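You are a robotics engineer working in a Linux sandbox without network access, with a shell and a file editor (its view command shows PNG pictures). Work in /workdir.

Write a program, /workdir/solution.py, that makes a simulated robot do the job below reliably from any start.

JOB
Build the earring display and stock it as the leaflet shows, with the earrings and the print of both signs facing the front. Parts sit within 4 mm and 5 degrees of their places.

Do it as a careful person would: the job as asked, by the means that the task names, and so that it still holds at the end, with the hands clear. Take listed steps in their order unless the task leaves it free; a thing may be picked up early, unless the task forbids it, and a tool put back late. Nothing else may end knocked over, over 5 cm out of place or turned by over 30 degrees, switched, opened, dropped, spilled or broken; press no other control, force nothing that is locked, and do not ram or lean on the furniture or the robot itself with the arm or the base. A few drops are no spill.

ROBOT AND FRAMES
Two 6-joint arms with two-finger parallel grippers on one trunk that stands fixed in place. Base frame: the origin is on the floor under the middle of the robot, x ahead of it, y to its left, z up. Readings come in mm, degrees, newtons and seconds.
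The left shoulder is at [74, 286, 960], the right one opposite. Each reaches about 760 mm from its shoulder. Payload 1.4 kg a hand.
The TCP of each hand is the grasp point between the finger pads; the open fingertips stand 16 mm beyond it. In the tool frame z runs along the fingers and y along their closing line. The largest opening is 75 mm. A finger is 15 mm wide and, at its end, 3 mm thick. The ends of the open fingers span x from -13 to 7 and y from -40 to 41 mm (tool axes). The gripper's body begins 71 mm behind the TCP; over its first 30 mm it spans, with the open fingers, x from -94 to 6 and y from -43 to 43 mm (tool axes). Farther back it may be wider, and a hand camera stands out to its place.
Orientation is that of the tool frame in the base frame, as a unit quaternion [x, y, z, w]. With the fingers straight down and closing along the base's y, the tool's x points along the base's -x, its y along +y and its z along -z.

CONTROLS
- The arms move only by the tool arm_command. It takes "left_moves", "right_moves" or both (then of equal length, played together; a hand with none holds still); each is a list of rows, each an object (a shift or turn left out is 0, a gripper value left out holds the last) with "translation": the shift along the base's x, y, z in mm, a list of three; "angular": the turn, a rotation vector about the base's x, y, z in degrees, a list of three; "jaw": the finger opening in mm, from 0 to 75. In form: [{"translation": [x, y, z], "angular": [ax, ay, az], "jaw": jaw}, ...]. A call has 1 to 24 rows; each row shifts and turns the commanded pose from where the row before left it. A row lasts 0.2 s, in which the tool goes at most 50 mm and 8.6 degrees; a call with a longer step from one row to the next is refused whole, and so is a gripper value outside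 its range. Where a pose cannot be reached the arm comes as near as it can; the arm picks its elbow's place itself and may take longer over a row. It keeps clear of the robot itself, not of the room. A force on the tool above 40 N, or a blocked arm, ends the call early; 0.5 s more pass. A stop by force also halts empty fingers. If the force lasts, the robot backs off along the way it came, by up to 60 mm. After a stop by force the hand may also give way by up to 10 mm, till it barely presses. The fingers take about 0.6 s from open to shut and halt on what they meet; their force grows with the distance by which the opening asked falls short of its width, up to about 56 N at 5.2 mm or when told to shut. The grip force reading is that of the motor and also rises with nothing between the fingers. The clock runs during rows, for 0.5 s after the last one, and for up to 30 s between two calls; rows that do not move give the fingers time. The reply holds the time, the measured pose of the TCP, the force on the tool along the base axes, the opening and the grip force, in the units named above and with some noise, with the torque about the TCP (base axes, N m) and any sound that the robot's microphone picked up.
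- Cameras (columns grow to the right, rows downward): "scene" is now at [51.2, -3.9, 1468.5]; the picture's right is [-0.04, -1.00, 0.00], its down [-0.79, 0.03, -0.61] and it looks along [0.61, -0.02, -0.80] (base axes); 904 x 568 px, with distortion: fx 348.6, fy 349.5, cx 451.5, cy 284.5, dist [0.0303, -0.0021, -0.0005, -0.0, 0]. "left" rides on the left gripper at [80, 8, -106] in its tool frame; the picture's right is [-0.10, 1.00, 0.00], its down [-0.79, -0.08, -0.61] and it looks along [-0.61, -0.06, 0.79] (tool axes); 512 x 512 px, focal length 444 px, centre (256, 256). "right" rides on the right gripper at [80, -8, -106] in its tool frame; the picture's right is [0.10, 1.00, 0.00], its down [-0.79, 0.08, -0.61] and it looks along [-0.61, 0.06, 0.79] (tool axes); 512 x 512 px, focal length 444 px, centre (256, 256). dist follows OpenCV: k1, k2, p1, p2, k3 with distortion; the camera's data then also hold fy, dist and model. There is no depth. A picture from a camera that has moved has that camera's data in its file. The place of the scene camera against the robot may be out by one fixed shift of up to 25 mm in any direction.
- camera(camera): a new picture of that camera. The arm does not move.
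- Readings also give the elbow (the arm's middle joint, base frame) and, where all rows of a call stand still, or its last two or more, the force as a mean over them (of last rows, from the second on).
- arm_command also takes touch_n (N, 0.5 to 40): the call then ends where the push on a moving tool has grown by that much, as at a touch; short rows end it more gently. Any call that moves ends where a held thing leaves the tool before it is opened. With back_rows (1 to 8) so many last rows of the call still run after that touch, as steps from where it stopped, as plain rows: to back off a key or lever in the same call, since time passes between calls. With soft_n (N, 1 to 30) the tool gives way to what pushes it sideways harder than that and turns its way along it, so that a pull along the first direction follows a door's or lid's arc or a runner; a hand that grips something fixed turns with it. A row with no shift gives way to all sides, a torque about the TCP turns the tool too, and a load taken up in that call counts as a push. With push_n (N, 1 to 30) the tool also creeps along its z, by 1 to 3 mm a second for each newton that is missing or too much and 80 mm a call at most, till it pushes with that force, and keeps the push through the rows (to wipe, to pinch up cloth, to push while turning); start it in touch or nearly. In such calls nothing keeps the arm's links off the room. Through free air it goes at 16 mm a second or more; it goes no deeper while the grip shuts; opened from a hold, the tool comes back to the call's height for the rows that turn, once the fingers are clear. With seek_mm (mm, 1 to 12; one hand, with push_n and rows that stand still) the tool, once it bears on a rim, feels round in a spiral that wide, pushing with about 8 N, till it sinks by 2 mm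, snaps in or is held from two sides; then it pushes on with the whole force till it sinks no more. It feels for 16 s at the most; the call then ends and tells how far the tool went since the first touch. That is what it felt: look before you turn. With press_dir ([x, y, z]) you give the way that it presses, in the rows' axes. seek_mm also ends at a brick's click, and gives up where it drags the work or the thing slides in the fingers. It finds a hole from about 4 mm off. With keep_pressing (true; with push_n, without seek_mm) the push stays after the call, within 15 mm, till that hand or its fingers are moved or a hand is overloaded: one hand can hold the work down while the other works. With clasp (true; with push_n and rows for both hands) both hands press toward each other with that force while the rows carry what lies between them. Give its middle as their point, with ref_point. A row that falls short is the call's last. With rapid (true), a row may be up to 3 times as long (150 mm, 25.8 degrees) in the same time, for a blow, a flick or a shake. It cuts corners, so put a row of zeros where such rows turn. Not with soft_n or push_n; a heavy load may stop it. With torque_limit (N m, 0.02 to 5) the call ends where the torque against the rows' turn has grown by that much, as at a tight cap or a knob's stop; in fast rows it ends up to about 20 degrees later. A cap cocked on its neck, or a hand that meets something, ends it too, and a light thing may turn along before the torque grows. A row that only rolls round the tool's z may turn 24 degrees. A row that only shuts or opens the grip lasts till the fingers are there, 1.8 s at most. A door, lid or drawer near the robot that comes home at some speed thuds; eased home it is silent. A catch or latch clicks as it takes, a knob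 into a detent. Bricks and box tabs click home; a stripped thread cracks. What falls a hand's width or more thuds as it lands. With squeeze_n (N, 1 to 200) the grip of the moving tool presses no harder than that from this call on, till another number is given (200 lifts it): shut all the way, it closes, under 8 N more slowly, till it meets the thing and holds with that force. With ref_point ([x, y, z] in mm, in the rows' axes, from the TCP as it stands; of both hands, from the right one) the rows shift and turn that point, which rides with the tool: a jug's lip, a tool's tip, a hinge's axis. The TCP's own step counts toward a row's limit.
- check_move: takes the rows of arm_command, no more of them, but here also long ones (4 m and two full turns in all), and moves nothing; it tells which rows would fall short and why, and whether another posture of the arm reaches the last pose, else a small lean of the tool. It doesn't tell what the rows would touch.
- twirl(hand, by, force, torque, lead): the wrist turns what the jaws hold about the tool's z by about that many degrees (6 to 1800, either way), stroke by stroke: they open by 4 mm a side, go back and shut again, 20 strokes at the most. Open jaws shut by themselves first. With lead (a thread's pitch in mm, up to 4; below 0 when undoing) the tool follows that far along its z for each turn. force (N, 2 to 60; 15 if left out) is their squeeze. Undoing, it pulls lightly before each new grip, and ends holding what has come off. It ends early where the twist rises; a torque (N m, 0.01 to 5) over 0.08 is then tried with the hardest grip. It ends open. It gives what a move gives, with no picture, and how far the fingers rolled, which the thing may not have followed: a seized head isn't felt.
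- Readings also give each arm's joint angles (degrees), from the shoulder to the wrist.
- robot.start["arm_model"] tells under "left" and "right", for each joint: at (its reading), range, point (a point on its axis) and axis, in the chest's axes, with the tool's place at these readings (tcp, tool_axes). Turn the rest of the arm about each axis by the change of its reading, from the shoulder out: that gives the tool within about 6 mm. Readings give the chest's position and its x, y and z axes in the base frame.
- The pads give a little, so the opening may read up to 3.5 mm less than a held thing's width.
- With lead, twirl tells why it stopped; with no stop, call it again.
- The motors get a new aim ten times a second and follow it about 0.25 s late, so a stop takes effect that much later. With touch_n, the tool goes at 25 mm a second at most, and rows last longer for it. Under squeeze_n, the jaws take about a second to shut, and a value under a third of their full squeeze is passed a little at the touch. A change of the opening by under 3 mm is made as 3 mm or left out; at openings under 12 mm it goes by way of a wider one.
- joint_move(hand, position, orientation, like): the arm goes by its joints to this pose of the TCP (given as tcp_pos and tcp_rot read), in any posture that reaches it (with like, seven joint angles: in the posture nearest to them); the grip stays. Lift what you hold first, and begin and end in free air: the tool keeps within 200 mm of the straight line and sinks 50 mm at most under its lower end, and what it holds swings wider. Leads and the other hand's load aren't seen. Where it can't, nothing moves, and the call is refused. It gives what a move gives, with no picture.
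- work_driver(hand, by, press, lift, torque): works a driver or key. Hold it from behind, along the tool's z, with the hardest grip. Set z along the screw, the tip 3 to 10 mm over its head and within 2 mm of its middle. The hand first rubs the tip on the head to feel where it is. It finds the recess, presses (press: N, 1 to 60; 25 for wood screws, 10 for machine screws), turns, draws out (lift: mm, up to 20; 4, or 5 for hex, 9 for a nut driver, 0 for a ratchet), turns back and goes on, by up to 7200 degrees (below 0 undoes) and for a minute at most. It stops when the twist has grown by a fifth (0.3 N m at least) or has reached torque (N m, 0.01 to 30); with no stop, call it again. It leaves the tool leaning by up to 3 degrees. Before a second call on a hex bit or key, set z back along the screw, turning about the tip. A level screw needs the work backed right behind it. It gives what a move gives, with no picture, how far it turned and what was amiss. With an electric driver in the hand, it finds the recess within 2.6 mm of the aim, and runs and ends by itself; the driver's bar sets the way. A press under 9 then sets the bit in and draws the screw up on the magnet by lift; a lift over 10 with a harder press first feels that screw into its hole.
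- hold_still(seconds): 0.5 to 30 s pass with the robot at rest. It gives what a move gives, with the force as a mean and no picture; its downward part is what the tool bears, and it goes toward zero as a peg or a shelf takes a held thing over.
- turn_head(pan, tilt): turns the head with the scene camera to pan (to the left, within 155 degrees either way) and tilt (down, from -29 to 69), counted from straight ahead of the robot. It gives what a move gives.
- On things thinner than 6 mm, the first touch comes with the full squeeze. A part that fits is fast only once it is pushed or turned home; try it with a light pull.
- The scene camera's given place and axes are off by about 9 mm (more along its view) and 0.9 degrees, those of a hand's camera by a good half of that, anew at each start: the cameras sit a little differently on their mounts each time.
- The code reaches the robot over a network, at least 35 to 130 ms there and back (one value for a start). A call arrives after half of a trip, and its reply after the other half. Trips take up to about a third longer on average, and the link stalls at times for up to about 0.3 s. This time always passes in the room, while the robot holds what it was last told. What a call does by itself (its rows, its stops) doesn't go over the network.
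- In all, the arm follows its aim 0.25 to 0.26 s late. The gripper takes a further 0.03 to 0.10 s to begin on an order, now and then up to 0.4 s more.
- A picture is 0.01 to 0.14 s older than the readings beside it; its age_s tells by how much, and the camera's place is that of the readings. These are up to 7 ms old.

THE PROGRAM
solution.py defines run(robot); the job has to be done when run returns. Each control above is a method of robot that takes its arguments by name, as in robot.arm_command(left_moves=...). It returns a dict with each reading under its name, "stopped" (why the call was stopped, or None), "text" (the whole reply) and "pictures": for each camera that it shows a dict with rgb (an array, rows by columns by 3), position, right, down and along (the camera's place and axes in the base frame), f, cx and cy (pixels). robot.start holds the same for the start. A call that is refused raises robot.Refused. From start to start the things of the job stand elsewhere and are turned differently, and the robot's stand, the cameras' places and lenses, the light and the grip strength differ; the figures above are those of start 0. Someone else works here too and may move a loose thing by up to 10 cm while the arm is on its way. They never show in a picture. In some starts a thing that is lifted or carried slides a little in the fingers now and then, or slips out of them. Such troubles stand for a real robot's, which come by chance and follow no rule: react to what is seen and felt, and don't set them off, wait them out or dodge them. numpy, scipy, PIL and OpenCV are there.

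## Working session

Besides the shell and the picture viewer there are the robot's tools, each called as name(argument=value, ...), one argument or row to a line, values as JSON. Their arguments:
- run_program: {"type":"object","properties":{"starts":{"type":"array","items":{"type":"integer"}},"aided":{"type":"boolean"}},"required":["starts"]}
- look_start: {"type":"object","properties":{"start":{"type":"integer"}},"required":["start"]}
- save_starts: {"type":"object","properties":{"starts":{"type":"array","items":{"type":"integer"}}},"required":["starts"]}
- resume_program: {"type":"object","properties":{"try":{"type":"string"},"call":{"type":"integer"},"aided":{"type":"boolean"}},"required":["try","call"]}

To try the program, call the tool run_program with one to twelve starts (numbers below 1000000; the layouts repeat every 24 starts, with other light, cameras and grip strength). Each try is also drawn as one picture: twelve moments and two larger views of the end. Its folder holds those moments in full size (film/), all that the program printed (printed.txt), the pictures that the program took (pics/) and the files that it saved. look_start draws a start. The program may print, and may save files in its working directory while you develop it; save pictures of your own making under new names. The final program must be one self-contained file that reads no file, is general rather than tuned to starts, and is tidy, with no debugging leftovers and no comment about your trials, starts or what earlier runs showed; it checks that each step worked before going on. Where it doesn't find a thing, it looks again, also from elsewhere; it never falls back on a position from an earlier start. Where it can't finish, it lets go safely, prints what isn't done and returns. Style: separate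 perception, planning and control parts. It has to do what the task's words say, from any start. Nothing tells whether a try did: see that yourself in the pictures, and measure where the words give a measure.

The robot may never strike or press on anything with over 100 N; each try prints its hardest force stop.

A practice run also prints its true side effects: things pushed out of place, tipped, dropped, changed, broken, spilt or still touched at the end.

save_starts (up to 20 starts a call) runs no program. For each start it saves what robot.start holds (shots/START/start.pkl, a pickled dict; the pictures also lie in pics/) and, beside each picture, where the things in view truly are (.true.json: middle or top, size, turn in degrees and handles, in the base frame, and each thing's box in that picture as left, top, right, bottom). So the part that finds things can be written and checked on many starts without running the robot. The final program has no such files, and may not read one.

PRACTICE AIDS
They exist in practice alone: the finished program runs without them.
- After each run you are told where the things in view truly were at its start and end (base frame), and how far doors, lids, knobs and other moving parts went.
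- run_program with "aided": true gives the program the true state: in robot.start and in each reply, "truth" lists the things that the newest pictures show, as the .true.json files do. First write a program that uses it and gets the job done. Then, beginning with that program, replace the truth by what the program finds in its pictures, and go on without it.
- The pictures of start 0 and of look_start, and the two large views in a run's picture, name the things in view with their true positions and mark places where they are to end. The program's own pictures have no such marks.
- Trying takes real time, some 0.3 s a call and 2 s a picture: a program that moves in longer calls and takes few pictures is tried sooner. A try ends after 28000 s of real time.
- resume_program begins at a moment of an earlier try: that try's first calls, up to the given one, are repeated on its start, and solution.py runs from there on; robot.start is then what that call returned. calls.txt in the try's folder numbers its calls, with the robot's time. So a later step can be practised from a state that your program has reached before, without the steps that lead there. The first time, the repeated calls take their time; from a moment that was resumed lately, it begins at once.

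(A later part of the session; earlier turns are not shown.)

```bash
cd /workdir/dev; cat src/a_geometry.py src/b_models.py
```

```text
"""Builds the earring display and stocks it as the leaflet shows.

Lengths are in mm and angles in degrees.  A pose is a 4 x 4 matrix; a small change of a pose
is six numbers (shift, rotation vector) in the pose's own axes.
"""
import itertools

import cv2
import numpy as np
from scipy.spatial.distance import cdist
from scipy.spatial.transform import Rotation

X, Y, Z = np.eye(3)
RAD = np.pi / 180
RANDOM = np.random.default_rng(0)


class Setback(Exception):
    """A step did not work out; it may be tried again."""


# ======================================================================================
# Geometry
# ======================================================================================

def pose(place=(0, 0, 0), axes=None):
    T = np.eye(4)
    T[:3, 3] = place
    if axes is not None:
        T[:3, :3] = axes
    return T


def shift(x=0, y=0, z=0):
    return pose((x, y, z))


def turn(axis, angle):
    return nudge(np.r_[0, 0, 0, np.multiply(axis, angle)])


def nudge(change):
    return pose(change[:3], Rotation.from_rotvec(change[3:], degrees=True).as_matrix())


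def turn_about(point, axis, angle):
    return pose(point) @ turn(axis, angle) @ pose(-np.asarray(point))


def inverse(T):
    return np.linalg.inv(T)


def gap(A, B):
    """The change that takes pose A to pose B."""
    D = inverse(A) @ B
    return np.r_[D[:3, 3], Rotation.from_matrix(D[:3, :3]).as_rotvec(degrees=True)]


def between(A, B, steps):
    """Poses on the straight way from A to B, without A itself."""
    return np.array([A @ nudge(gap(A, B) * k / steps) for k in range(1, steps + 1)])


def carry(T, points):
    """Points taken through a pose, or through each of many poses."""
    if T.ndim == 2:
        return points @ T[:3, :3].T + T[:3, 3]
    return points @ np.swapaxes(T[..., :3, :3], -1, -2) + T[..., None, :3, 3]


def transfer(T):
    """Turns a small change of some pose P into the same change, told in the pose P @ T."""
    M = np.zeros((6, 6))
    M[:3, :3] = M[3:, 3:] = T[:3, :3].T
    M[:3, 3:] = T[:3, :3].T @ np.cross(np.eye(3), T[:3, 3]).T * RAD
    return M


def flat(x, y, yaw, z=0):
    return shift(x, y, z) @ turn(Z, yaw)


def yaw_of(T):
    return np.degrees(np.arctan2(T[1, 0], T[0, 0]))


def wrap(angle, period=360):
    return (angle + period / 2) % period - period / 2


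def length(vectors):
    return np.linalg.norm(vectors, axis=-1)


def corners(*spans):
    return np.array(list(itertools.product(*spans)), float)


def dots(a, b, pitch):
    return np.linspace(a, b, int(np.ceil(length(np.subtract(b, a)) / pitch)) + 1)
# ======================================================================================
# Model of the robot
# ======================================================================================
# Joints: heading, shoulder, elbow, wrist pitch, wrist yaw, roll.

HANDS = ('left', 'right')
SIGN = {'left': 1, 'right': -1}
OTHER = {'left': 'right', 'right': 'left'}
ROOT = {hand: np.array([60., 300 * SIGN[hand], 960]) for hand in HANDS}
SHOULDER_OUT, UPPER_ARM, FOREARM, WRIST, ELBOW_SET = 20., 264., 252.24, 74., 13.76
HUB = np.array([-44., 0, -166.3])
JOINT_LOW = np.array([-110, -80, 24, -87, -87, -117.])
JOINT_HIGH = np.array([110, 115, 168, 87, 87, 117.])
MOUNT = {'left': nudge([79.6, 7.7, -106.2, -28.43, -31.34, 91.76]),
         'right': nudge([79.6, -7.7, -106.2, -30.57, -27.72, 81.08])}
FOCAL, PIXELS = 444.4, 512
TIP = 15.
WIDE_OPEN = 75.


def arm_links(hand, q):
    """Tool pose, and the shoulder, elbow, wrist and wrist motor, for one or many postures."""
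    heading, shoulder, elbow, pitch, yaw, roll = np.moveaxis(np.radians(q), -1, 0)[..., None]
    out = np.cos(heading) * X + np.sin(heading) * Y
    side = np.cos(heading) * Y - np.sin(heading) * X

    def lean(angle):
        return np.sin(angle) * out + np.cos(angle) * Z

    at_shoulder = ROOT[hand] + SHOULDER_OUT * out
    at_elbow = at_shoulder + UPPER_ARM * lean(shoulder)
    at_wrist = at_elbow + FOREARM * lean(shoulder + elbow - ELBOW_SET * RAD)
    link, inward = lean(shoulder + elbow + pitch), lean(shoulder + elbow + pitch + np.pi / 2)
    hub = at_wrist + WRIST * link
    z = np.cos(yaw) * link + np.sin(yaw) * side
    across = np.cos(yaw) * side - np.sin(yaw) * link
    x = np.cos(roll) * inward + np.sin(roll) * across
    y = np.cos(roll) * across - np.sin(roll) * inward
    T = np.zeros(x.shape[:-1] + (4, 4))
    T[..., :3, :] = np.stack([x, y, z, hub - HUB[0] * x - HUB[2] * z], -1)
    T[..., 3, 3] = 1
    return T, at_shoulder, at_elbow, at_wrist, hub - 68 * inward


def tool_pose(hand, q):
    return arm_links(hand, q)[0]


def joints_for(hand, T):
    """The posture for one or many tool poses; the elbow goes below its range if out of reach."""
    x, z = T[..., :3, 0], T[..., :3, 2]
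    hub = T[..., :3, 3] + T[..., :3, :3] @ HUB - ROOT[hand]
    heading = np.arctan2(hub[..., 1], hub[..., 0])[..., None]
    out = np.cos(heading) * X + np.sin(heading) * Y
    side = np.cos(heading) * Y - np.sin(heading) * X
    pitch = np.arctan2((z * out).sum(-1), z[..., 2]) % (2 * np.pi)
    yaw = np.arcsin(np.clip((z * side).sum(-1), -1, 1))
    r = (hub * out).sum(-1) - WRIST * np.sin(pitch) - SHOULDER_OUT
    h = hub[..., 2] - WRIST * np.cos(pitch)
    cosine = (r * r + h * h - UPPER_ARM ** 2 - FOREARM ** 2) / (2 * UPPER_ARM * FOREARM)
    bend = np.arccos(np.clip(cosine, -1, 1)) - np.maximum(cosine - 1, 0)
    shoulder = np.arctan2(r, h) - np.arctan2(FOREARM * np.sin(bend), UPPER_ARM + FOREARM * np.cos(bend))
    elbow = bend + ELBOW_SET * RAD
    inward = np.cos(pitch)[..., None] * out - np.sin(pitch)[..., None] * Z
    roll = np.arctan2((x * np.cross(z, inward)).sum(-1), (x * inward).sum(-1))
    return np.degrees(np.stack([heading[..., 0], shoulder, elbow, pitch - shoulder - elbow, yaw, roll], -1))


def joint_slack(q):
    return np.minimum(q - JOINT_LOW, JOINT_HIGH - q).min(-1)


def jacobian(hand, q):
    """Change of the tool pose for one degree of each joint."""
    T = tool_pose(hand, np.vstack([q, q + 1e-3 * np.eye(6)]))
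    D = inverse(T[0]) @ T[1:]
    return np.vstack([D[:, :3, 3].T, np.array([D[:, 2, 1], D[:, 0, 2], D[:, 1, 0]]) / RAD]) * 1e3


def sag(hand, q):
    """How far the links give under their own weight, which the motors do not read."""
    T, _, elbow, wrist, _ = arm_links(hand, q)
    out = np.stack([np.cos(q[..., 0] * RAD), np.sin(q[..., 0] * RAD)], -1)
    palm = T[..., :3, 3] + T[..., :3, :3] @ [-28, 0, -119]
    r = [((p - ROOT[hand])[..., :2] * out).sum(-1) for p in (elbow, wrist, palm)]
    give = np.zeros(q.shape)
    give[..., 1] = 6e-4 * (1.2 * r[0] + .9 * r[1] + r[2])
    give[..., 3] = 4e-3 * (r[2] - r[1])
    return give


# A finger in tool axes, y counted outward from its pad: rows of (z, x from, x to, thickness).
FINGER = np.array([[15, -5.5, 6.5, 2.7], [-13, -31, 6.5, 7.5], [-52, -91, 6.5, 24], [-68, -93, 7, 28]])
PALM = corners((-84, 3), (-43, 43), (-90, -55))


def finger_points():
    points = []
    for a, b in zip(FINGER, FINGER[1:]):
        for z, x0, x1, thick in dots(a, b, 6 if a[0] > 0 else 13)[int(a[0] < 0):]:
            points += [(x0, 0, z), (x1, 0, z), *dots((x0, thick, z), (x1, thick, z), 11)]
    return np.array(points)


FINGER_POINTS = finger_points()
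HAND_BALLS = np.array([*[(x, y, -78, 14) for x in (-73, -54, -35, -15) for y in (-32, -11, 11, 32)],
                       *[(-44, 0, z, 31) for z in range(-105, -200, -18)], (-83, 0, -100, 19),
                       *[(x, 0, -128, 9) for x in range(-5, 80, 12)], (88, 0, -117, 25)], float)


def finger_pair(points, opening):
    outward = points + (0, opening / 2, 0)
    return [outward, outward * (1, -1, 1)]


def arm_balls(hand, q):
    """Centres and radii of balls that cover the links behind the hand."""
    _, shoulder, elbow, wrist, motor = arm_links(hand, q)
    centres = [motor, *np.linspace(wrist, elbow, 7), *np.linspace(elbow, shoulder, 5)[1:]]
    return np.stack(centres, -2), np.array([46, 45, 36, 36, 38, 40, 44, 52, 44, 44, 46, 55.])


def arm_cloud(hand, q, opening):
    """Centres and radii of balls that stand for the whole arm."""
    fingers = np.vstack(finger_pair(FINGER_POINTS, opening))
    links, radii = arm_balls(hand, q)
    on_tool = carry(tool_pose(hand, q), np.vstack([fingers, HAND_BALLS[:, :3]]))
    return np.concatenate([on_tool, links], -2), np.r_[np.zeros(len(fingers)), HAND_BALLS[:, 3], radii]


def hand_hulls(opening):
    """Convex pieces, in tool axes, of the fingers and the palm."""
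    rings = [corners((x0, x1), (0, thick), (z,)) for z, x0, x1, thick in FINGER]
    return [PALM] + [hull for a, b in zip(rings, rings[1:]) for hull in finger_pair(np.vstack([a, b]), opening)]


# ======================================================================================
# Models of the parts
# ======================================================================================
# A part's origin is the middle of its underside; x runs to the viewer's right, y to the back.

class Shape:
    """Boxes for clearance and occlusion, and dots along the edges that a camera can see."""

    def __init__(self, boxes, edges):
        self.low, self.high = np.array(boxes, float).transpose(1, 0, 2)
        self.bounds = np.array([self.low.min(0), self.high.max(0)])
        self.middle, self.size = self.bounds.mean(0), self.bounds[1] - self.bounds[0]
        rows = []
        for number, (a, b, face, other_face, rim) in enumerate(edges):
            if other_face[2] > face[2]:
                face, other_face = other_face, face
            count = max(1, round(length(b - a) / (3 if length(b - a) < 80 else 4.5) - .5))
            rows += [np.r_[point, (b - a) / length(b - a), face, other_face, rim, number]
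                     for point in np.linspace(a, b, count + 2)[1:-1]]
        rows = np.reshape(rows, (-1, 14))
        self.points, self.tangent, self.face, self.other_face = np.split(rows[:, :12], 4, axis=1)
        self.rim, self.edge = rows[:, 12] > 0, rows[:, 13].astype(int)

    def hides(self, eye, points):
        ray = (points - eye)[:, None] + 1e-9
        a, b = (self.low - eye) / ray, (self.high - eye) / ray
        enter, leave = np.minimum(a, b).max(2), np.maximum(a, b).min(2)
        return ((enter < leave) & (enter < 1) & (leave > 0)).any(1)

    def distance(self, points):
        beyond = np.maximum(self.low - points[:, None], points[:, None] - self.high)
        return (length(np.maximum(beyond, 0)) + np.minimum(beyond.max(2), 0)).min(1)


def box_edges(low, high):
    edges, span, axes = [], np.array([low, high], float), np.eye(3)
    for k, a, b in itertools.product(range(3), (0, 1), (0, 1)):
        i, j = (k + 1) % 3, (k + 2) % 3
        ends = span.copy()
        ends[:, i], ends[:, j] = span[a, i], span[b, j]
        edges.append((*ends, axes[i] * (2 * a - 1), axes[j] * (2 * b - 1), False))
    return edges


def rim_edges(middle, width, depth, up=Z):
    edges = []
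    for (normal, along, a, b), way in itertools.product(((X, Y, width, depth), (Y, X, depth, width)), (-1, 1)):
        centre = middle + way * normal * a / 2
        edges.append((centre - along * b / 2, centre + along * b / 2, up, -way * normal, True))
    return edges


def block(width, depth, height, slots=()):
    box = (-width / 2, -depth / 2, 0), (width / 2, depth / 2, height)
    rims = [edge for x, y, w, d in slots for edge in rim_edges(np.array([x, y, height]), w, d)]
    return Shape([box], box_edges(*box) + rims)


SIDE_X, SIDE_Y, PRICE_Y, CARD_X = 85., 17., -80., 37.
STEP_FRONT = (-72, -29.4, 13.1, 53.1)
STEP_TOP = (31.8, 73.8, 115.8)
TENON_Y, TENON_LENGTH, TENON_HEIGHT = (-52, -9.6, 32.8), 14.8, 12.
NOTCH_Y, NOTCH_WIDTH, NOTCH_FLOOR, POST_TOP = 63.3, 6.5, 199.5, 215.


def stepped_side():
    outline, boxes = [(-72, 0)], []
    for front, back, top, middle in zip(STEP_FRONT, STEP_FRONT[1:], STEP_TOP, TENON_Y):
        a, b, tip = middle - TENON_LENGTH / 2, middle + TENON_LENGTH / 2, top + TENON_HEIGHT
        outline += [(front, top), (a, top), (a, tip), (b, tip), (b, top), (back, top)]
        boxes += [((-3, front, 0), (3, 72, top)), ((-3, a, top), (3, b, tip))]
    front, a, b = STEP_FRONT[3], NOTCH_Y - NOTCH_WIDTH / 2, NOTCH_Y + NOTCH_WIDTH / 2
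    outline += [(front, POST_TOP), (a, POST_TOP), (a, NOTCH_FLOOR), (b, NOTCH_FLOOR), (b, POST_TOP),
                (72, POST_TOP), (72, 0)]
    boxes += [((-3, front, 0), (3, 72, NOTCH_FLOOR)), ((-3, front, 0), (3, a, POST_TOP)),
              ((-3, b, 0), (3, 72, POST_TOP))]
    points = np.c_[np.zeros(len(outline)), outline]
    ways = np.roll(points, -1, 0) - points
    normals = np.cross(X, ways / length(ways)[:, None])
    edges = []
    for k, point in enumerate(points):
        edges += [(point + 3 * face, point + ways[k] + 3 * face, normals[k], face, False) for face in (X, -X)]
        if np.cross(ways[k - 1], ways[k])[0] < 0:
            edges.append((point - 3 * X, point + 3 * X, normals[k - 1], normals[k], False))
    return Shape(boxes, edges)


SHAPES = {
    'base': block(230, 200, 20, [(-SIDE_X, SIDE_Y, 7, 146), (SIDE_X, SIDE_Y, 7, 146), (0, PRICE_Y, 52, 3)]),
    'side': stepped_side(),
    'shelf': block(200, 36, 12, [slot for way in (-1, 1)
                                 for slot in ((way * SIDE_X, 0, 7, 17), (way * CARD_X, 0, 57, 3))]),
    'card': block(55, 2, 60),
    'price': block(50, 2, 42),
    'header': block(220, 5, 44),
    'side rest': block(130, 165, 14),
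    'card rest': block(260, 250, 18),
}

# How the parts come: name, rest, and place in that rest.
SUPPLY = [('side 1', 'side rest', shift(-40, 0, 4)), ('side 2', 'side rest', shift(40, 0, 4)),
          *[(f'card {3 * row + column + 1}', 'card rest', shift(87 * (column - 1), 70 * row - 105.5, 4))
            for row in range(2) for column in range(3)],
          ('price', 'card rest', shift(0, 35, 4)), ('header', 'card rest', shift(0, 105.5, 4))]
# The leaflet's cards, left and right, from the bottom shelf up.
STOCK = (('pink', 'teal'), ('white', 'pink'), ('teal', 'white'))
SLOT_DEPTH = {'side': 14., 'price': 12., 'card': 9.}


def kind_of(name):
    return name.rstrip(' 0123456789')
```

```bash
cd /workdir/dev; cat src/c_belief.py src/d_vision.py
```

```text
# ======================================================================================
# Perception: what is believed about the robot and the things
# ======================================================================================

JOINT_OFFSET_SPREAD = np.array([.9, .9, 1.4, 2.2, 1.8, 2.3])
TOOL_SPREAD = np.array([1.3, 1.3, 1.3, .25, .25, .25])
MOUNT_SPREAD = np.array([4, 4, 4, .3, .3, .3])
BACKLASH = np.array([.14, 0, 0, 0, .05, .05])
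BENCH_HEIGHT, BENCH_SPREAD = 740., 6.


def lying(place, yaw):
    """Spread of a thing that lies flat on the table."""
    return np.array([place, place, .03, .01, .01, yaw])


class Belief:
    """A tree of poses with one joint Gaussian error (an extended Kalman filter).

    The six numbers of '<hand> arm' are the offsets of its joint readings.  '<hand>' is the
    tool, whose own small error fades as the arm moves, and '<hand> camera' rides on it.
    """

    def __init__(self):
        self.parent, self.local, self.rows = {}, {}, {}
        self.cov = np.zeros((0, 0))
        self.read, self.offset, self.lost_motion, self.opening = {}, {}, {}, {}
        self.put('table', None, shift(z=BENCH_HEIGHT), [0, 0, BENCH_SPREAD, 0, 0, 0])
        for hand in HANDS:
            self.offset[hand], self.lost_motion[hand] = np.zeros(6), np.zeros(6)
            self.put(f'{hand} arm', None, np.eye(4), JOINT_OFFSET_SPREAD)
            self.put(hand, f'{hand} arm', np.eye(4), TOOL_SPREAD)
            self.put(f'{hand} camera', hand, MOUNT[hand], MOUNT_SPREAD)

    def copy(self):
        twin = object.__new__(Belief)
        twin.__dict__ = {key: value.copy() for key, value in self.__dict__.items()}
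        return twin

    def adopt(self, other):
        self.__dict__ = other.__dict__

    def things(self):
        return [name for name in self.parent if kind_of(name) in SHAPES]

    def riders(self, name):
        """Everything that stands in, or is held by, the named thing or hand."""
        direct = [other for other in self.things() if self.parent[other] == name]
        return direct + [rider for other in direct for rider in self.riders(other)]

    def true_joints(self, hand):
        q = self.read[hand]
        return q + self.offset[hand] + sag(hand, q) + self.lost_motion[hand]

    def as_read(self, hand, q):
        return q - self.offset[hand] - sag(hand, q)

    def world(self, name):
        if name.endswith(' arm'):
            return tool_pose(name[:-4], self.true_joints(name[:-4]))
        parent = self.parent[name]
        return self.world(parent) @ self.local[name] if parent else self.local[name]

    def relative(self, name, frame):
        return inverse(self.world(frame)) @ self.world(name)

    def sensitivity(self, name, frame=None):
        """How the pose, absolute or against a frame, changes with the whole state."""
        if frame:
            return self.sensitivity(name) - transfer(self.relative(name, frame)) @ self.sensitivity(frame)
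        parent = self.parent[name]
        J = transfer(self.local[name]) @ self.sensitivity(parent) if parent else np.zeros((6, len(self.cov)))
        J[:, self.rows[name]] = jacobian(name[:-4], self.true_joints(name[:-4])) if name.endswith(' arm') \
            else np.eye(6)
        return J

    def spread(self, name, frame=None):
        J = self.sensitivity(name, frame)
        return np.sqrt(np.einsum('ij,jk,ik->i', J, self.cov, J).clip(0))

    def put(self, name, parent, local, spread):
        """Sets a pose afresh, forgetting what was known of it."""
        if name not in self.rows:
            self.rows[name] = slice(len(self.cov), len(self.cov) + 6)
            self.cov = np.pad(self.cov, (0, 6))
        self.parent[name], self.local[name] = parent, local
        self.cov[self.rows[name]] = self.cov[:, self.rows[name]] = 0
        self.loosen(name, spread)

    def loosen(self, name, spread):
        self.cov[self.rows[name], self.rows[name]] += np.diag(np.square(spread))

    def hand_over(self, name, parent):
        """Hangs a thing on another parent without moving it."""
        F = np.eye(len(self.cov))
        F[self.rows[name]] = self.sensitivity(name, parent)
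        self.local[name], self.parent[name] = self.relative(name, parent), parent
        self.cov = F @ self.cov @ F.T

    def set_joints(self, hand, q):
        step = q - self.read.get(hand, q)
        self.read[hand] = q
        self.lost_motion[hand] = np.clip(self.lost_motion[hand] - step, -BACKLASH, BACKLASH)
        moved = max(0, length(step) - .1)
        keep = np.exp(-moved / 40 - .03 * min(moved, 1))
        self.local[hand] = nudge(keep * gap(np.eye(4), self.local[hand]))
        self.cov[self.rows[hand]] *= keep
        self.cov[:, self.rows[hand]] *= keep
        self.loosen(hand, TOOL_SPREAD * np.sqrt(1 - keep ** 2))

    def changed(self, change):
        twin = self.copy()
        for name, rows in self.rows.items():
            if name.endswith(' arm'):
                twin.offset[name[:-4]] = self.offset[name[:-4]] + change[rows]
            elif np.abs(change[rows]).max() > 1e-6:
                twin.local[name] = self.local[name] @ nudge(change[rows])
        return twin

    def cov_root(self):
        values, vectors = np.linalg.eigh(self.cov)
        return (vectors * np.sqrt(values.clip(0)))[:, values > 1e-7]

    def impose(self, name, frame, local, spread):
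        """Takes in that a thing has this pose against a frame, within the spread."""
        J = self.sensitivity(name, frame)
        gain = self.cov @ J.T @ inverse(J @ self.cov @ J.T + np.diag(np.square(spread)))
        self.adopt(self.changed(gain @ gap(self.relative(name, frame), local)))
        self.cov = self.cov - gain @ J @ self.cov
# ======================================================================================
# Perception: fitting the models' edges to a picture
# ======================================================================================

class View:
    """What a camera takes in from where it is believed to be; the picture may be still to come."""

    def __init__(self, belief, camera, rgb=None, focal=FOCAL, centre=(255.5, 255.5), size=(PIXELS, PIXELS)):
        self.camera, self.frame = camera, f'{camera} camera'
        self.focal, self.centre, self.size = focal, np.array(centre), np.array(size)
        self.image = None if rgb is None else cv2.GaussianBlur(rgb.astype(np.float32), (0, 0), .6)
        self.mask = self.robot_mask(belief)

    def project(self, points):
        return points[..., :2] / np.maximum(points[..., 2:], 4) * self.focal + self.centre

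    def robot_mask(self, belief):
        """Where the robot's own arms are in the way."""
        mask = np.zeros(self.size[::-1], np.uint8)
        for hand in HANDS:
            to_camera = belief.relative(hand, self.frame)
            doubt = belief.spread(hand, self.frame)[:3].max()
            for hull in hand_hulls(belief.opening[hand]):
                points = carry(to_camera, hull)
                if points[:, 2].min() > 0 or hand == self.camera:
                    outline = cv2.convexHull(self.project(points).astype(np.int32))
                    margin = 4 + min(25, 1.5 * doubt * self.focal / max(points[:, 2].mean(), 60))
                    cv2.fillConvexPoly(mask, outline, 1)
                    cv2.polylines(mask, [outline], True, 1, int(2 * margin))
            if hand != self.camera:
                links, radii = arm_balls(hand, belief.true_joints(hand))
                centres = np.vstack([carry(to_camera, HAND_BALLS[:, :3]), carry(inverse(belief.world(self.frame)), links)])
                for centre, radius in zip(centres, np.r_[HAND_BALLS[:, 3], radii] + min(doubt, 15)):
                    if centre[2] > radius:
                        cv2.circle(mask, self.project(centre).astype(int), int(radius * self.focal / centre[2]), 1, -1)
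        return mask > 0

    def shows(self, points):
        pixels = self.project(points)
        inside = (points[:, 2] > 20) & (pixels > 4).all(1) & (pixels < self.size - 5).all(1)
        inside[inside] = ~self.mask[tuple(pixels[inside, ::-1].astype(int).T)]
        return inside


class Dots:
    """Dots on model edges as a view should show them, and how each moves across its edge with the state."""

    def __init__(self, view, pieces):
        """A piece: owner, pose in the camera, its sensitivity, points, tangents, ways to the bright side, edges."""
        columns = []
        for number, (owner, T, sensitivity, points, tangents, bright, edges) in enumerate(pieces):
            seen = carry(T, points)
            pixels = view.project(seen)
            along = view.project(carry(T, points + .1 * tangents)) - pixels
            normal = along[:, ::-1] * (-1, 1) / length(along)[:, None]
            polarity = np.sign(((view.project(carry(T, points + .1 * bright)) - pixels) * normal).sum(1))
            depth = seen[:, 2:]
            by_shift = np.c_[normal, -(normal * seen[:, :2]).sum(1, keepdims=True) / depth] * view.focal / depth @ T[:3, :3]
            by_state = np.c_[by_shift, np.cross(points, by_shift) * RAD] @ sensitivity
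            columns.append((np.full(len(points), owner), pixels, normal, polarity, by_state, depth[:, 0],
                            edges + 1000 * number))
        self.owner, self.pixels, self.normal, self.polarity, self.by_state, depth, edges = \
            (np.concatenate(column) for column in zip(*columns))
        _, self.edge, counts = np.unique(edges, return_inverse=True, return_counts=True)
        self.fellows = counts[self.edge]
        self.weight = 1 / (.35 ** 2 + (.1 * view.focal / depth) ** 2) / np.maximum(1, self.fellows / 3)


def dots_of_things(belief, view, names):
    to_things = {name: belief.relative(view.frame, name) for name in belief.things()}
    pieces = []
    for name in names:
        shape, T = SHAPES[kind_of(name)], inverse(to_things[name])
        to_eye = to_things[name][:3, 3] - shape.points
        to_eye /= length(to_eye)[:, None]
        facing, other_facing = (to_eye * shape.face).sum(1), (to_eye * shape.other_face).sum(1)
        crease = (facing > 0) & (other_facing > 0)
        on_top = shape.face[:, 2] > .5
        chosen = np.flatnonzero((np.maximum(facing, other_facing) > .03) & (on_top | ~crease)
                                & (np.abs((to_eye * shape.tangent).sum(1)) < .97)
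                                & view.shows(carry(T, shape.points)))
        for other, to_other in to_things.items():
            lifted = shape.points[chosen] + .2 * (shape.face[chosen] + shape.other_face[chosen])
            hidden = SHAPES[kind_of(other)].hides(to_other[:3, 3], carry(to_other @ T, lifted))
            chosen = chosen[~hidden]
        shaded = (facing > 0) & on_top & (crease | shape.rim)
        pieces.append((name, T, belief.sensitivity(name, view.frame), shape.points[chosen], shape.tangent[chosen],
                       -(shape.other_face * shaded[:, None])[chosen], shape.edge[chosen]))
    return Dots(view, pieces)


FINGER_OUTLINE = np.array([[6.8, 25.2, -55.4], [6.6, 7.5, -12.6], [6.5, 2.65, 15], [5.6, .2, 15],
                           [-5.4, -.2, 13.7], [-32.4, .9, -16]])


def dots_of_fingers(belief, view):
    """The outline of the camera's own dark fingers against the table."""
    hand, pieces = view.camera, []
    edges = np.repeat(np.arange(5), (14, 10, 2, 3, 14))
    along = np.concatenate([np.linspace(0, 1, count + 2)[1:-1] for count in np.bincount(edges)])
    T = belief.relative(hand, view.frame)
    for outline, way in zip(finger_pair(FINGER_OUTLINE, belief.opening[hand]), (1, -1)):
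        tangents = np.diff(outline, axis=0)[edges]
        points = outline[edges] + along[:, None] * tangents
        tangents /= length(tangents)[:, None]
        outward = way * np.cross(points - inverse(T)[:3, 3], tangents)
        chosen = (np.abs(view.project(carry(T, points)) - view.centre) < view.size / 2 - 5).all(1)
        pieces.append((hand, T, belief.sensitivity(hand, view.frame), points[chosen], tangents[chosen],
                       (outward / length(outward)[:, None])[chosen], edges[chosen]))
    return Dots(view, pieces)


def edge_peaks(view, spots, reach):
    """The strongest picture edges along each dot's normal: offsets in pixels and strengths from 0 to 1."""
    steps = np.arange(-reach - 1, reach + 1.01, .5)
    line = spots.pixels[:, None] + spots.normal[:, None] * steps[:, None]
    aside = (spots.normal[:, ::-1] * (-1, 1))[:, None]
    profile = np.mean([cv2.remap(view.image, (line + k * aside).astype(np.float32), None, cv2.INTER_LINEAR,
                                 borderMode=cv2.BORDER_REPLICATE) for k in (-2, -.7, .7, 2)], axis=0)
    rise, colour = profile[:, 2:] - profile[:, :-2], profile[:, 1:-1]
    light, light_rise = colour.mean(2), rise.mean(2)
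    hue_rise = rise - colour * (light_rise / (light + 1))[..., None]
    slope = np.sqrt(light_rise ** 2 + 2 * (hue_rise ** 2).sum(2))
    before, here, after = slope[:, :-2], slope[:, 1:-1], slope[:, 2:]
    peak = (here >= after) & (here > before) & (light_rise[:, 1:-1] * spots.polarity[:, None] >= 0)
    clearness = (here / (light[:, 1:-1] + 40)) ** 2
    strength = peak * clearness / (clearness + .045 ** 2)
    offset = steps[2:-2] + peak * .25 * (after - before) / np.maximum(2 * here - after - before, 1e-6)
    # The camera's tone curve draws an edge toward its dark side.
    contrast = np.pad((light[:, 4:] - light[:, :-4]) / (light[:, 4:] + light[:, :-4] + 20), ((0, 0), (1, 1)), 'edge')
    offset += .31 * contrast + .12 * np.tanh(10 * contrast)
    best = np.argsort(-strength, axis=1)[:, :3 + reach // 8]
    return np.take_along_axis(offset, best, 1), np.take_along_axis(strength, best, 1)


def search_shift(moves, offset, strength, reach, start, scale):
    """Cross-entropy search over the main unknowns for the change that puts most dots on picture edges."""
    some = RANDOM.permutation(len(moves))[:300]
    moves, offset, strength = moves[some], offset[some], strength[some]
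    _, sizes, ways = np.linalg.svd(moves, full_matrices=False)
    ways = ways[:np.clip((sizes * scale > .5 * np.sqrt(len(moves))).sum(), 1, 7)]
    moves, start = moves @ ways.T, ways @ start
    grid = np.arange(-reach - 4, reach + 4.1, .5)
    mean, cov, best = np.zeros(len(ways)), np.eye(len(ways)) * scale ** 2, np.zeros(len(ways))
    for generation in range(12):
        trials = RANDOM.multivariate_normal(mean, cov, 400 if generation else 2000)
        trials[0] = best
        blur = max(.7, (.3 if generation else .2) * np.sqrt(((moves @ cov) * moves).sum(1).mean()))
        table = (strength[..., None] * np.exp(-.5 * ((grid - offset[..., None]) / blur) ** 2)).max(1)
        cells = np.rint((trials @ moves.T - grid[0]) * 2).astype(int).clip(0, len(grid) - 1)
        merit = table[np.arange(len(moves)), cells].mean(1) - .003 * ((trials + start) ** 2).sum(1)
        elite = trials[np.argsort(-merit)[:30]]
        best, mean, cov = elite[0], elite.mean(0), .8 * np.atleast_2d(np.cov(elite.T)) + .2 * cov
        if blur < .75:
            break
    return best @ ways


class Fit:
    """The belief corrected by one picture, and for each thing how many of its dots lie on picture edges."""

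    def __init__(self, belief, view, dots_in):
        self.belief, self.found, self.expected, self.surprise = belief, {}, {}, 0
        root = belief.cov_root()
        state, trial = np.zeros(root.shape[1]), belief
        doubt = None
        for last in (False, False, True):
            spots = dots_in(trial)
            if len(spots.owner) < 6:
                return
            moves = spots.by_state @ root
            wander = np.sqrt((moves ** 2).sum(1).mean())
            doubt = wander if doubt is None else 0 if last else .15 * doubt
            reach = int(np.clip(3 + 3 * doubt, 4, 120))
            offset, strength = edge_peaks(view, spots, reach)
            step = search_shift(moves, offset, strength, reach, state, doubt / wander) if doubt > .8 else 0 * state
            for blur in (1.5, 1, .7, .7):
                miss = offset - (moves @ step)[:, None]
                trust = strength * np.exp(-.5 * (miss / blur) ** 2)
                miss, trust = miss[np.arange(len(miss)), trust.argmax(1)], trust.max(1)
                # An edge that shows only here and there is more likely chance.
                weight = spots.weight * trust * np.minimum(1, 2 * np.bincount(spots.edge, trust)[spots.edge] / spots.fellows)
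                information = moves.T * weight @ moves + np.eye(len(state))
                step = step + np.linalg.solve(information, moves.T @ (weight * miss) - state - step)
            state = state + step
            trial = belief.changed(root @ state)
        trial.cov = root @ np.linalg.solve(information, root.T)
        self.belief, self.spots, self.trust, self.surprise = trial, spots, trust, length(state)
        for name in set(spots.owner):
            self.found[name], self.expected[name] = trust[spots.owner == name].sum(), (spots.owner == name).sum()

    def share(self, name=None):
        """The part of the expected dots that was found, of one thing or of all."""
        names = [name] if name else self.found
        return sum(self.found.get(n, 0) for n in names) / (4 + sum(self.expected.get(n, 0) for n in names))


def best_fit(belief, view, names, tries=1, enough=.6):
    best = None
    for _ in range(tries):
        fit = Fit(belief, view, lambda trial: dots_of_things(trial, view, names))
        if best is None or fit.share() > best.share():
            best = fit
        if best.share() > enough:
            break
    return best
```

```bash
cd /workdir/dev; cat src/f_planning.py src/g_control.py
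```

```text
# ======================================================================================
# Planning: clearance, routes, viewpoints and grips
# ======================================================================================

FAR = 45.
ROBOT_BODY = Shape([((-300, -450, 0), (150, 450, 895)), ((-100, -60, 0), (90, 60, 1600))], [])


def surroundings(belief):
    """Keep-out boxes around the patch of table that the job's things take up."""
    points = np.vstack([carry(belief.world(name), corners(*SHAPES[kind_of(name)].bounds.T)) for name in belief.things()])
    (_, right, _), (back, left, _) = points.min(0), points.max(0)
    top = belief.world('table')[2, 3]
    return Shape([((back + 25, -2000, 0), (2000, 2000, 2000)), ((290, -2000, 0), (2000, right - 105, 1300)),
                  ((330, left + 45, 0), (2000, 2000, top + 90))], [])


class Space:
    """Everything that one arm, and what it holds, could run into."""

    def __init__(self, belief, hand, fence, ignore=(), alone=False):
        self.belief, self.hand = belief, hand
        held = belief.riders(hand)
        self.load = np.vstack([np.zeros((0, 3))] + [carry(belief.relative(name, hand), SHAPES[kind_of(name)].points[::3])
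                                                    for name in held if name not in ignore])
        self.solids = [(SHAPES[kind_of(name)], inverse(belief.world(name)))
                       for name in belief.things() if name not in held and name not in ignore]
        self.solids += [(fence, np.eye(4)), (ROBOT_BODY, np.eye(4))]
        self.top = belief.world('table')[2, 3]
        self.balls, self.radii = np.zeros((0, 3)), np.zeros(0)
        if not alone:
            self.avoid_other_arm(belief.true_joints(OTHER[hand]))

    def avoid_other_arm(self, q):
        other = OTHER[self.hand]
        balls, radii = arm_cloud(other, q, self.belief.opening[other])
        keep = (radii > 0) | (np.arange(len(radii)) % 7 == 0)
        self.balls, self.radii = np.vstack([self.balls, balls[keep]]), np.r_[self.radii, radii[keep] + 14]

    def clearance(self, postures, opening):
        """The least distance to anything, up to FAR, for each posture."""
        points, radii = arm_cloud(self.hand, postures, opening)
        points = np.concatenate([points, carry(tool_pose(self.hand, postures), self.load)], 1)
        radii = np.r_[radii, np.zeros(len(self.load))]
        every, every_radius = points.reshape(-1, 3), np.tile(radii, len(postures))
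        room = np.minimum(every[:, 2] - self.top - every_radius + 4 * (every_radius == 0), FAR)
        for shape, to_shape in self.solids:
            local = carry(to_shape, every)
            near = (np.abs(local - shape.middle) - shape.size / 2).max(1) - every_radius < room
            if shape.bounds[0, 0] < -200:
                near &= np.tile(np.arange(len(radii)) < len(radii) - len(self.load) - 4, len(postures))
            room[near] = np.minimum(room[near], shape.distance(local[near]) - every_radius[near])
        room = room.reshape(len(postures), -1).min(1)
        if len(self.balls):
            keep = (radii > 0) | (np.arange(len(radii)) % 5 == 0)
            apart = cdist(points[:, keep].reshape(-1, 3), self.balls) - self.radii
            room = np.minimum(room, (apart.min(1).reshape(len(postures), -1) - radii[keep]).min(1))
        return room

    def slack(self, postures):
        return joint_slack(self.belief.as_read(self.hand, postures))


JOINT_COST = np.array([8, 8, 7, 4, 3, 2.])


def travel(q0, q1):
    """Roughly how far the hand goes between two postures."""
    return length((q1 - q0) * JOINT_COST)


def route(space, start, goal, opening):
    """Postures to go through, by straight moves of the joints, from start to goal."""
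    ends = np.array([start, goal])
    end_room, end_places = space.clearance(ends, opening), tool_pose(space.hand, ends)[:, :3, 3]
    for margin in (28, 18, 9):
        def free(a, b):
            postures = np.linspace(a, b, int(travel(a, b) / 14) + 2)
            away = cdist(tool_pose(space.hand, postures)[:, :3, 3], end_places)
            needed = np.minimum(margin, (end_room - 2 + .25 * (away - 8).clip(0)).min(1))
            return all((space.clearance(postures[k::4], opening) > needed[k::4]).all() for k in range(min(4, len(postures))))

        path = [start, goal] if free(start, goal) else detour(space, start, goal, free)
        if path:
            k = 0
            while k < len(path) - 2:
                if free(path[k], path[k + 2]):
                    del path[k + 1]
                else:
                    k += 1
            return path[1:]
    raise Setback(f'no free way for the {space.hand} arm')


def detour(space, start, goal, free):
    """Grows a tree of free moves from each end, mostly upward and back, until the two meet."""
    trees = [[start]], [[goal]]
    for attempt in range(120):
        tree, other_tree = trees[attempt % 2], trees[1 - attempt % 2]
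        branch = tree[0 if attempt < 16 else RANDOM.integers(len(tree))]
        lift = pose(RANDOM.normal((-25, 0, 55), 10 + min(attempt, 45)))
        q = joints_for(space.hand, lift @ tool_pose(space.hand, branch[-1]))
        q[3:] += RANDOM.normal(0, min(attempt / 2, 18), 3)
        q[2] = max(q[2], JOINT_LOW[2] + 6)
        if space.slack(q) < 1 or not free(branch[-1], q):
            continue
        tree.append(branch + [q])
        for other in sorted(other_tree, key=lambda path: travel(path[-1], q))[:2] + other_tree[-1:]:
            if free(q, other[-1]):
                path = tree[-1] + other[::-1]
                return path[::-1] if attempt % 2 else path
    return None


def viewpoints(space, target, opening, near=170, far=380):
    """Free postures from which the hand's camera has the target in the open part of its picture."""
    count = 6000
    heading, down = RANDOM.uniform(-130, 130, count), RANDOM.uniform(8, 80, count)
    angles = np.c_[heading, down + 90, RANDOM.normal(90, 22, count)]
    aside = np.c_[RANDOM.normal(8, 6, count), RANDOM.normal(0, 6, count)]
    sight = Rotation.from_euler('ZYZ', angles, degrees=True)
    cameras = np.tile(np.eye(4), (count, 1, 1))
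    cameras[:, :3, :3] = (sight * Rotation.from_euler('XY', -aside, degrees=True)).as_matrix()
    cameras[:, :3, 3] = target - sight.apply(Z) * RANDOM.uniform(near, far, (count, 1))
    postures = joints_for(space.hand, cameras @ inverse(space.belief.local[f'{space.hand} camera']))
    postures = postures[(space.slack(postures) > 5) & (np.abs(postures[:, 4]) < 70)][:260]
    return postures[space.clearance(postures, opening) > 24] if len(postures) else postures


def doubt_after(belief, hand, q, names, concern):
    """The doubt that would remain about the concern after a picture from this posture."""
    belief = belief.copy()
    belief.set_joints(hand, belief.as_read(hand, q))
    spots, rows = dots_of_things(belief, View(belief, hand), names), concern(belief)
    information = spots.by_state.T * (.35 * spots.weight) @ spots.by_state
    cov = np.linalg.solve(np.eye(len(information)) + belief.cov @ information, belief.cov)
    return np.sqrt(np.trace(rows @ cov @ rows.T)) * (1 + 40 / (10 + len(spots.weight)))


def ranked_views(space, target, names, concern, **distances):
    """Postures for a look at the named things, the most telling first."""
    belief, hand = space.belief, space.hand
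    postures = viewpoints(space, target, belief.opening[hand], **distances)[:60]
    here = belief.true_joints(hand)
    return sorted(postures, key=lambda q: doubt_after(belief, hand, q, names, concern) * (1 + travel(here, q) / 5000))


def pinch(point, tilt, across, flip):
    """Tool pose that pinches a plate along 'across', leaning in its plane, with the lowest fingertip corner at point."""
    along = np.cross(across, Z)
    z = np.sin(tilt * RAD) * along - np.cos(tilt * RAD) * Z
    y = flip * across
    return pose(point - TIP * z + 6 * abs(np.sin(tilt * RAD)) * Z, np.c_[np.cross(y, z), y, z])


def grips_for(kind):
    """Tool poses in the part's own axes, each with a cost, and the thickness between the fingers."""
    shape = SHAPES[kind]
    if kind == 'side':
        grips = [(pinch(np.array([0, y, z]), -tilt, X, -1), np.hypot(y - 28, z - 55) / 25 + abs(tilt - 40) / 25)
                 for tilt in (20, 30, 40, 50, 60, 70) for y, z in ((35, 75), (25, 55), (10, 52), (-5, 48), (-12, 36))]
        return grips, shape.size[0]
    bite, offsets, reach = {'card': (14, (0, -8, 8), 8), 'price': (14, (0, -8, 8), 8),
                            'header': (20, (0, -20, 20, -40, 40, -60, 60), 25),
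                            'shelf': (10, (0, -15, 15, -30, 30, -45, 45), 20)}[kind]
    grips = [(pinch(np.array([x, 0, shape.size[2] - bite]), tilt, Y, flip), abs(x) / reach + abs(tilt) / 15)
             for x in offsets for tilt in range(-48, 49, 8) for flip in (1, -1)]
    return grips, shape.size[1]
# ======================================================================================
# Control: the arms
# ======================================================================================

JOINT_STIFFNESS = np.array([80, 80, 80, 40, 10, 10.]) * 1000 * RAD ** 2
FRICTION_LEAD = np.array([.3, .75, .55, .45, .3, .35])
WEIGHT_LEAD = np.array([0, -.35, .1, .05, 0, 0])


class Arm:
    """One soft arm.  Each joint trails its aim by a dead band, which is learnt and led."""

    def __init__(self, rig, hand):
        self.rig, self.hand, self.belief = rig, hand, rig.belief
        self.command = rig.tool_reading[hand]
        self.lead = {way: WEIGHT_LEAD + way * FRICTION_LEAD for way in (1, -1)}
        self.way, self.turning_point = np.zeros(6), self.belief.read[hand]
        self.jaw = WIDE_OPEN

    @property
    def joints(self):
        return self.belief.true_joints(self.hand)

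    @property
    def frame(self):
        """The tool's pose by the joint model alone; goals for the tool are given in these terms."""
        return tool_pose(self.hand, self.joints)

    @property
    def opening(self):
        return self.belief.opening[self.hand]

    def posture_for(self, tool):
        return joints_for(self.hand, tool @ inverse(self.belief.local[self.hand]))

    def aims(self, postures, push=None, lead=1.):
        """Motor aims that bring the joints through true postures while the tool exerts a force."""
        aims = []
        for k, q in enumerate(postures):
            wanted = self.belief.as_read(self.hand, q)
            turned = np.abs(wanted - self.turning_point) > .08
            self.way = np.where(turned, np.sign(wanted - self.turning_point), self.way)
            self.turning_point = np.where(turned, wanted - .07 * self.way, self.turning_point)
            middle, half = (self.lead[1] + self.lead[-1]) / 2, (self.lead[1] - self.lead[-1]) / 2
            aim = wanted + middle + self.way * (lead * half + BACKLASH)
            if push is not None:
                force = np.broadcast_to(push, (len(postures), 3))[k]
                aim = aim + (tool_pose(self.hand, q)[:3, :3] @ jacobian(self.hand, q)[:3]).T @ force / JOINT_STIFFNESS
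            aims.append(np.clip(aim, JOINT_LOW - (1, 1, 7, 1, 1, 1), JOINT_HIGH + 1))
        return aims

    def rows(self, aims):
        rows = []
        for target in tool_pose(self.hand, np.array(aims)):
            way = target[:3, 3] - self.command[:3, 3]
            angle = Rotation.from_matrix(target[:3, :3] @ self.command[:3, :3].T).as_rotvec(degrees=True)
            parts = int(max(length(way) / 49, length(angle) / 8.5)) + 1
            rows += [{'translation': (way / parts).tolist(), 'angular': (angle / parts).tolist()}] * parts
            self.command = target
        return rows

    def move(self, postures, push=None, lead=1., free=True):
        before = self.belief.read[self.hand]
        self.rig.run({self.hand: self.rows(self.aims(postures, push, lead))})
        if free and push is None:
            self.learn_lead(before)

    def learn_lead(self, before):
        q = self.belief.read[self.hand]
        trail = joints_for(self.hand, self.command) - q
        for way in (1, -1):
            surprise = np.clip(trail - self.lead[way], -.8, .8)
            telling = (self.way == way) & ((way * (q - before) > .15) | (way * surprise > 0))
            self.lead[way] = self.lead[way] + .6 * surprise * telling
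            self.lead[-way] = self.lead[-way] + .25 * surprise * telling * (way * (q - before) > .15)
        middle = (self.lead[1] + self.lead[-1]) / 2
        half = np.clip((self.lead[1] - self.lead[-1]) / 2, .1, 2 * FRICTION_LEAD)
        self.lead = {1: middle + half, -1: middle - half}

    def follow(self, path, pace=38.):
        """Goes through the postures of a route, easing into each."""
        postures, q = [], self.joints
        for goal in path:
            places = tool_pose(self.hand, np.linspace(q, goal, 9))
            steps = [gap(a, b) for a, b in zip(places, places[1:])]
            count = int(8 * max(max(length(s[:3]) / pace, length(s[3:]) / (pace / 5.4)) for s in steps)) + 1
            share = np.r_[.4, np.ones(count - 1), .45, .15].cumsum()
            postures += [q + (goal - q) * s for s in share / share[-1]]
            q = goal
        self.move(postures)

    def glide(self, tool, pace=6., **how):
        """Moves the tool in a straight line."""
        here = self.belief.world(self.hand)
        change = gap(here, tool)
        steps = int(max(length(change[:3]) / pace, length(change[3:]) / (pace / 3))) + 1
        self.move(self.posture_for(between(here, tool, steps)), **how)

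    def settle(self, tool, point, allowed, tries=6):
        """Closes in on a tool pose until the error at a point is within what is allowed, in that point's axes."""
        for attempt in range(tries + 1):
            now = self.belief.world(self.hand)
            held = inverse(tool) @ point
            error = gap(now @ held, point) / allowed
            if np.abs(error).max() < 1 or attempt == tries:
                return np.abs(error).max()
            J = transfer(self.belief.local[self.hand] @ held) @ jacobian(self.hand, self.joints) / np.c_[allowed]
            wanted = error - np.clip(error, -.3, .3) * (np.abs(error) < .6)
            step = np.linalg.solve(J.T @ J + np.eye(6) * .6, J.T @ wanted)
            self.turning_point = self.belief.read[self.hand]
            self.move([self.joints + step])

    def relax(self):
        """Takes the motors' pull off whatever the hand touches."""
        self.turning_point = self.belief.read[self.hand]
        self.move([self.joints], lead=0, free=False)

    def set_jaw(self, jaw, squeeze=200):
        self.jaw = jaw
        self.rig.run({self.hand: [{'jaw': float(jaw)}]}, squeeze_n=squeeze)

    def start_over(self):
        """After a stop the command is not known, so it is set anew."""
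        T = self.rig.tool_reading[self.hand]
        self.command, self.way, self.turning_point = T, np.zeros(6), self.belief.read[self.hand]


class Rig:
    """The link to the robot: sends rows, takes in readings and pictures."""

    def __init__(self, robot):
        self.robot, self.belief = robot, Belief()
        self.tool_reading, self.force, self.grip_force = {}, {}, {}
        self.take(robot.start)
        self.arms = {hand: Arm(self, hand) for hand in HANDS}

    def take(self, reply):
        for hand in HANDS:
            angles, sign = reply[f'{hand}_joint angles'], SIGN[hand]
            q = np.array([-sign * angles[0], angles[1], angles[3], angles[4], sign * (angles[5] - 90), -sign * angles[6]])
            T = pose(reply[f'{hand}_tcp_pos'], Rotation.from_quat(reply[f'{hand}_tcp_rot']).as_matrix())
            # The tool's place is read more finely than the joints.
            q = q + np.linalg.pinv(jacobian(hand, q)[:3], 1e-2) @ gap(tool_pose(hand, q), T)[:3]
            self.belief.set_joints(hand, q)
            self.belief.opening[hand] = reply[f'{hand}_opening']
            self.tool_reading[hand], self.force[hand] = T, np.array(reply[f'{hand}_force'])
            self.grip_force[hand] = reply[f'{hand}_gripper_force']

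    def run(self, rows, **options):
        count = max(map(len, rows.values()))
        rows = {hand: some + [{}] * (count - len(some)) for hand, some in rows.items()}
        for first in range(0, count, 24):
            reply = self.robot.arm_command(**{f'{hand}_moves': some[first:first + 24] for hand, some in rows.items()},
                                           **options)
            self.take(reply)
            if reply['stopped']:
                for hand in rows:
                    self.arms[hand].start_over()
                raise Setback(f"stopped: {reply['stopped']}")

    def view(self, hand):
        return View(self.belief, hand, self.robot.camera(camera=hand)['pictures'][hand]['rgb'])
```

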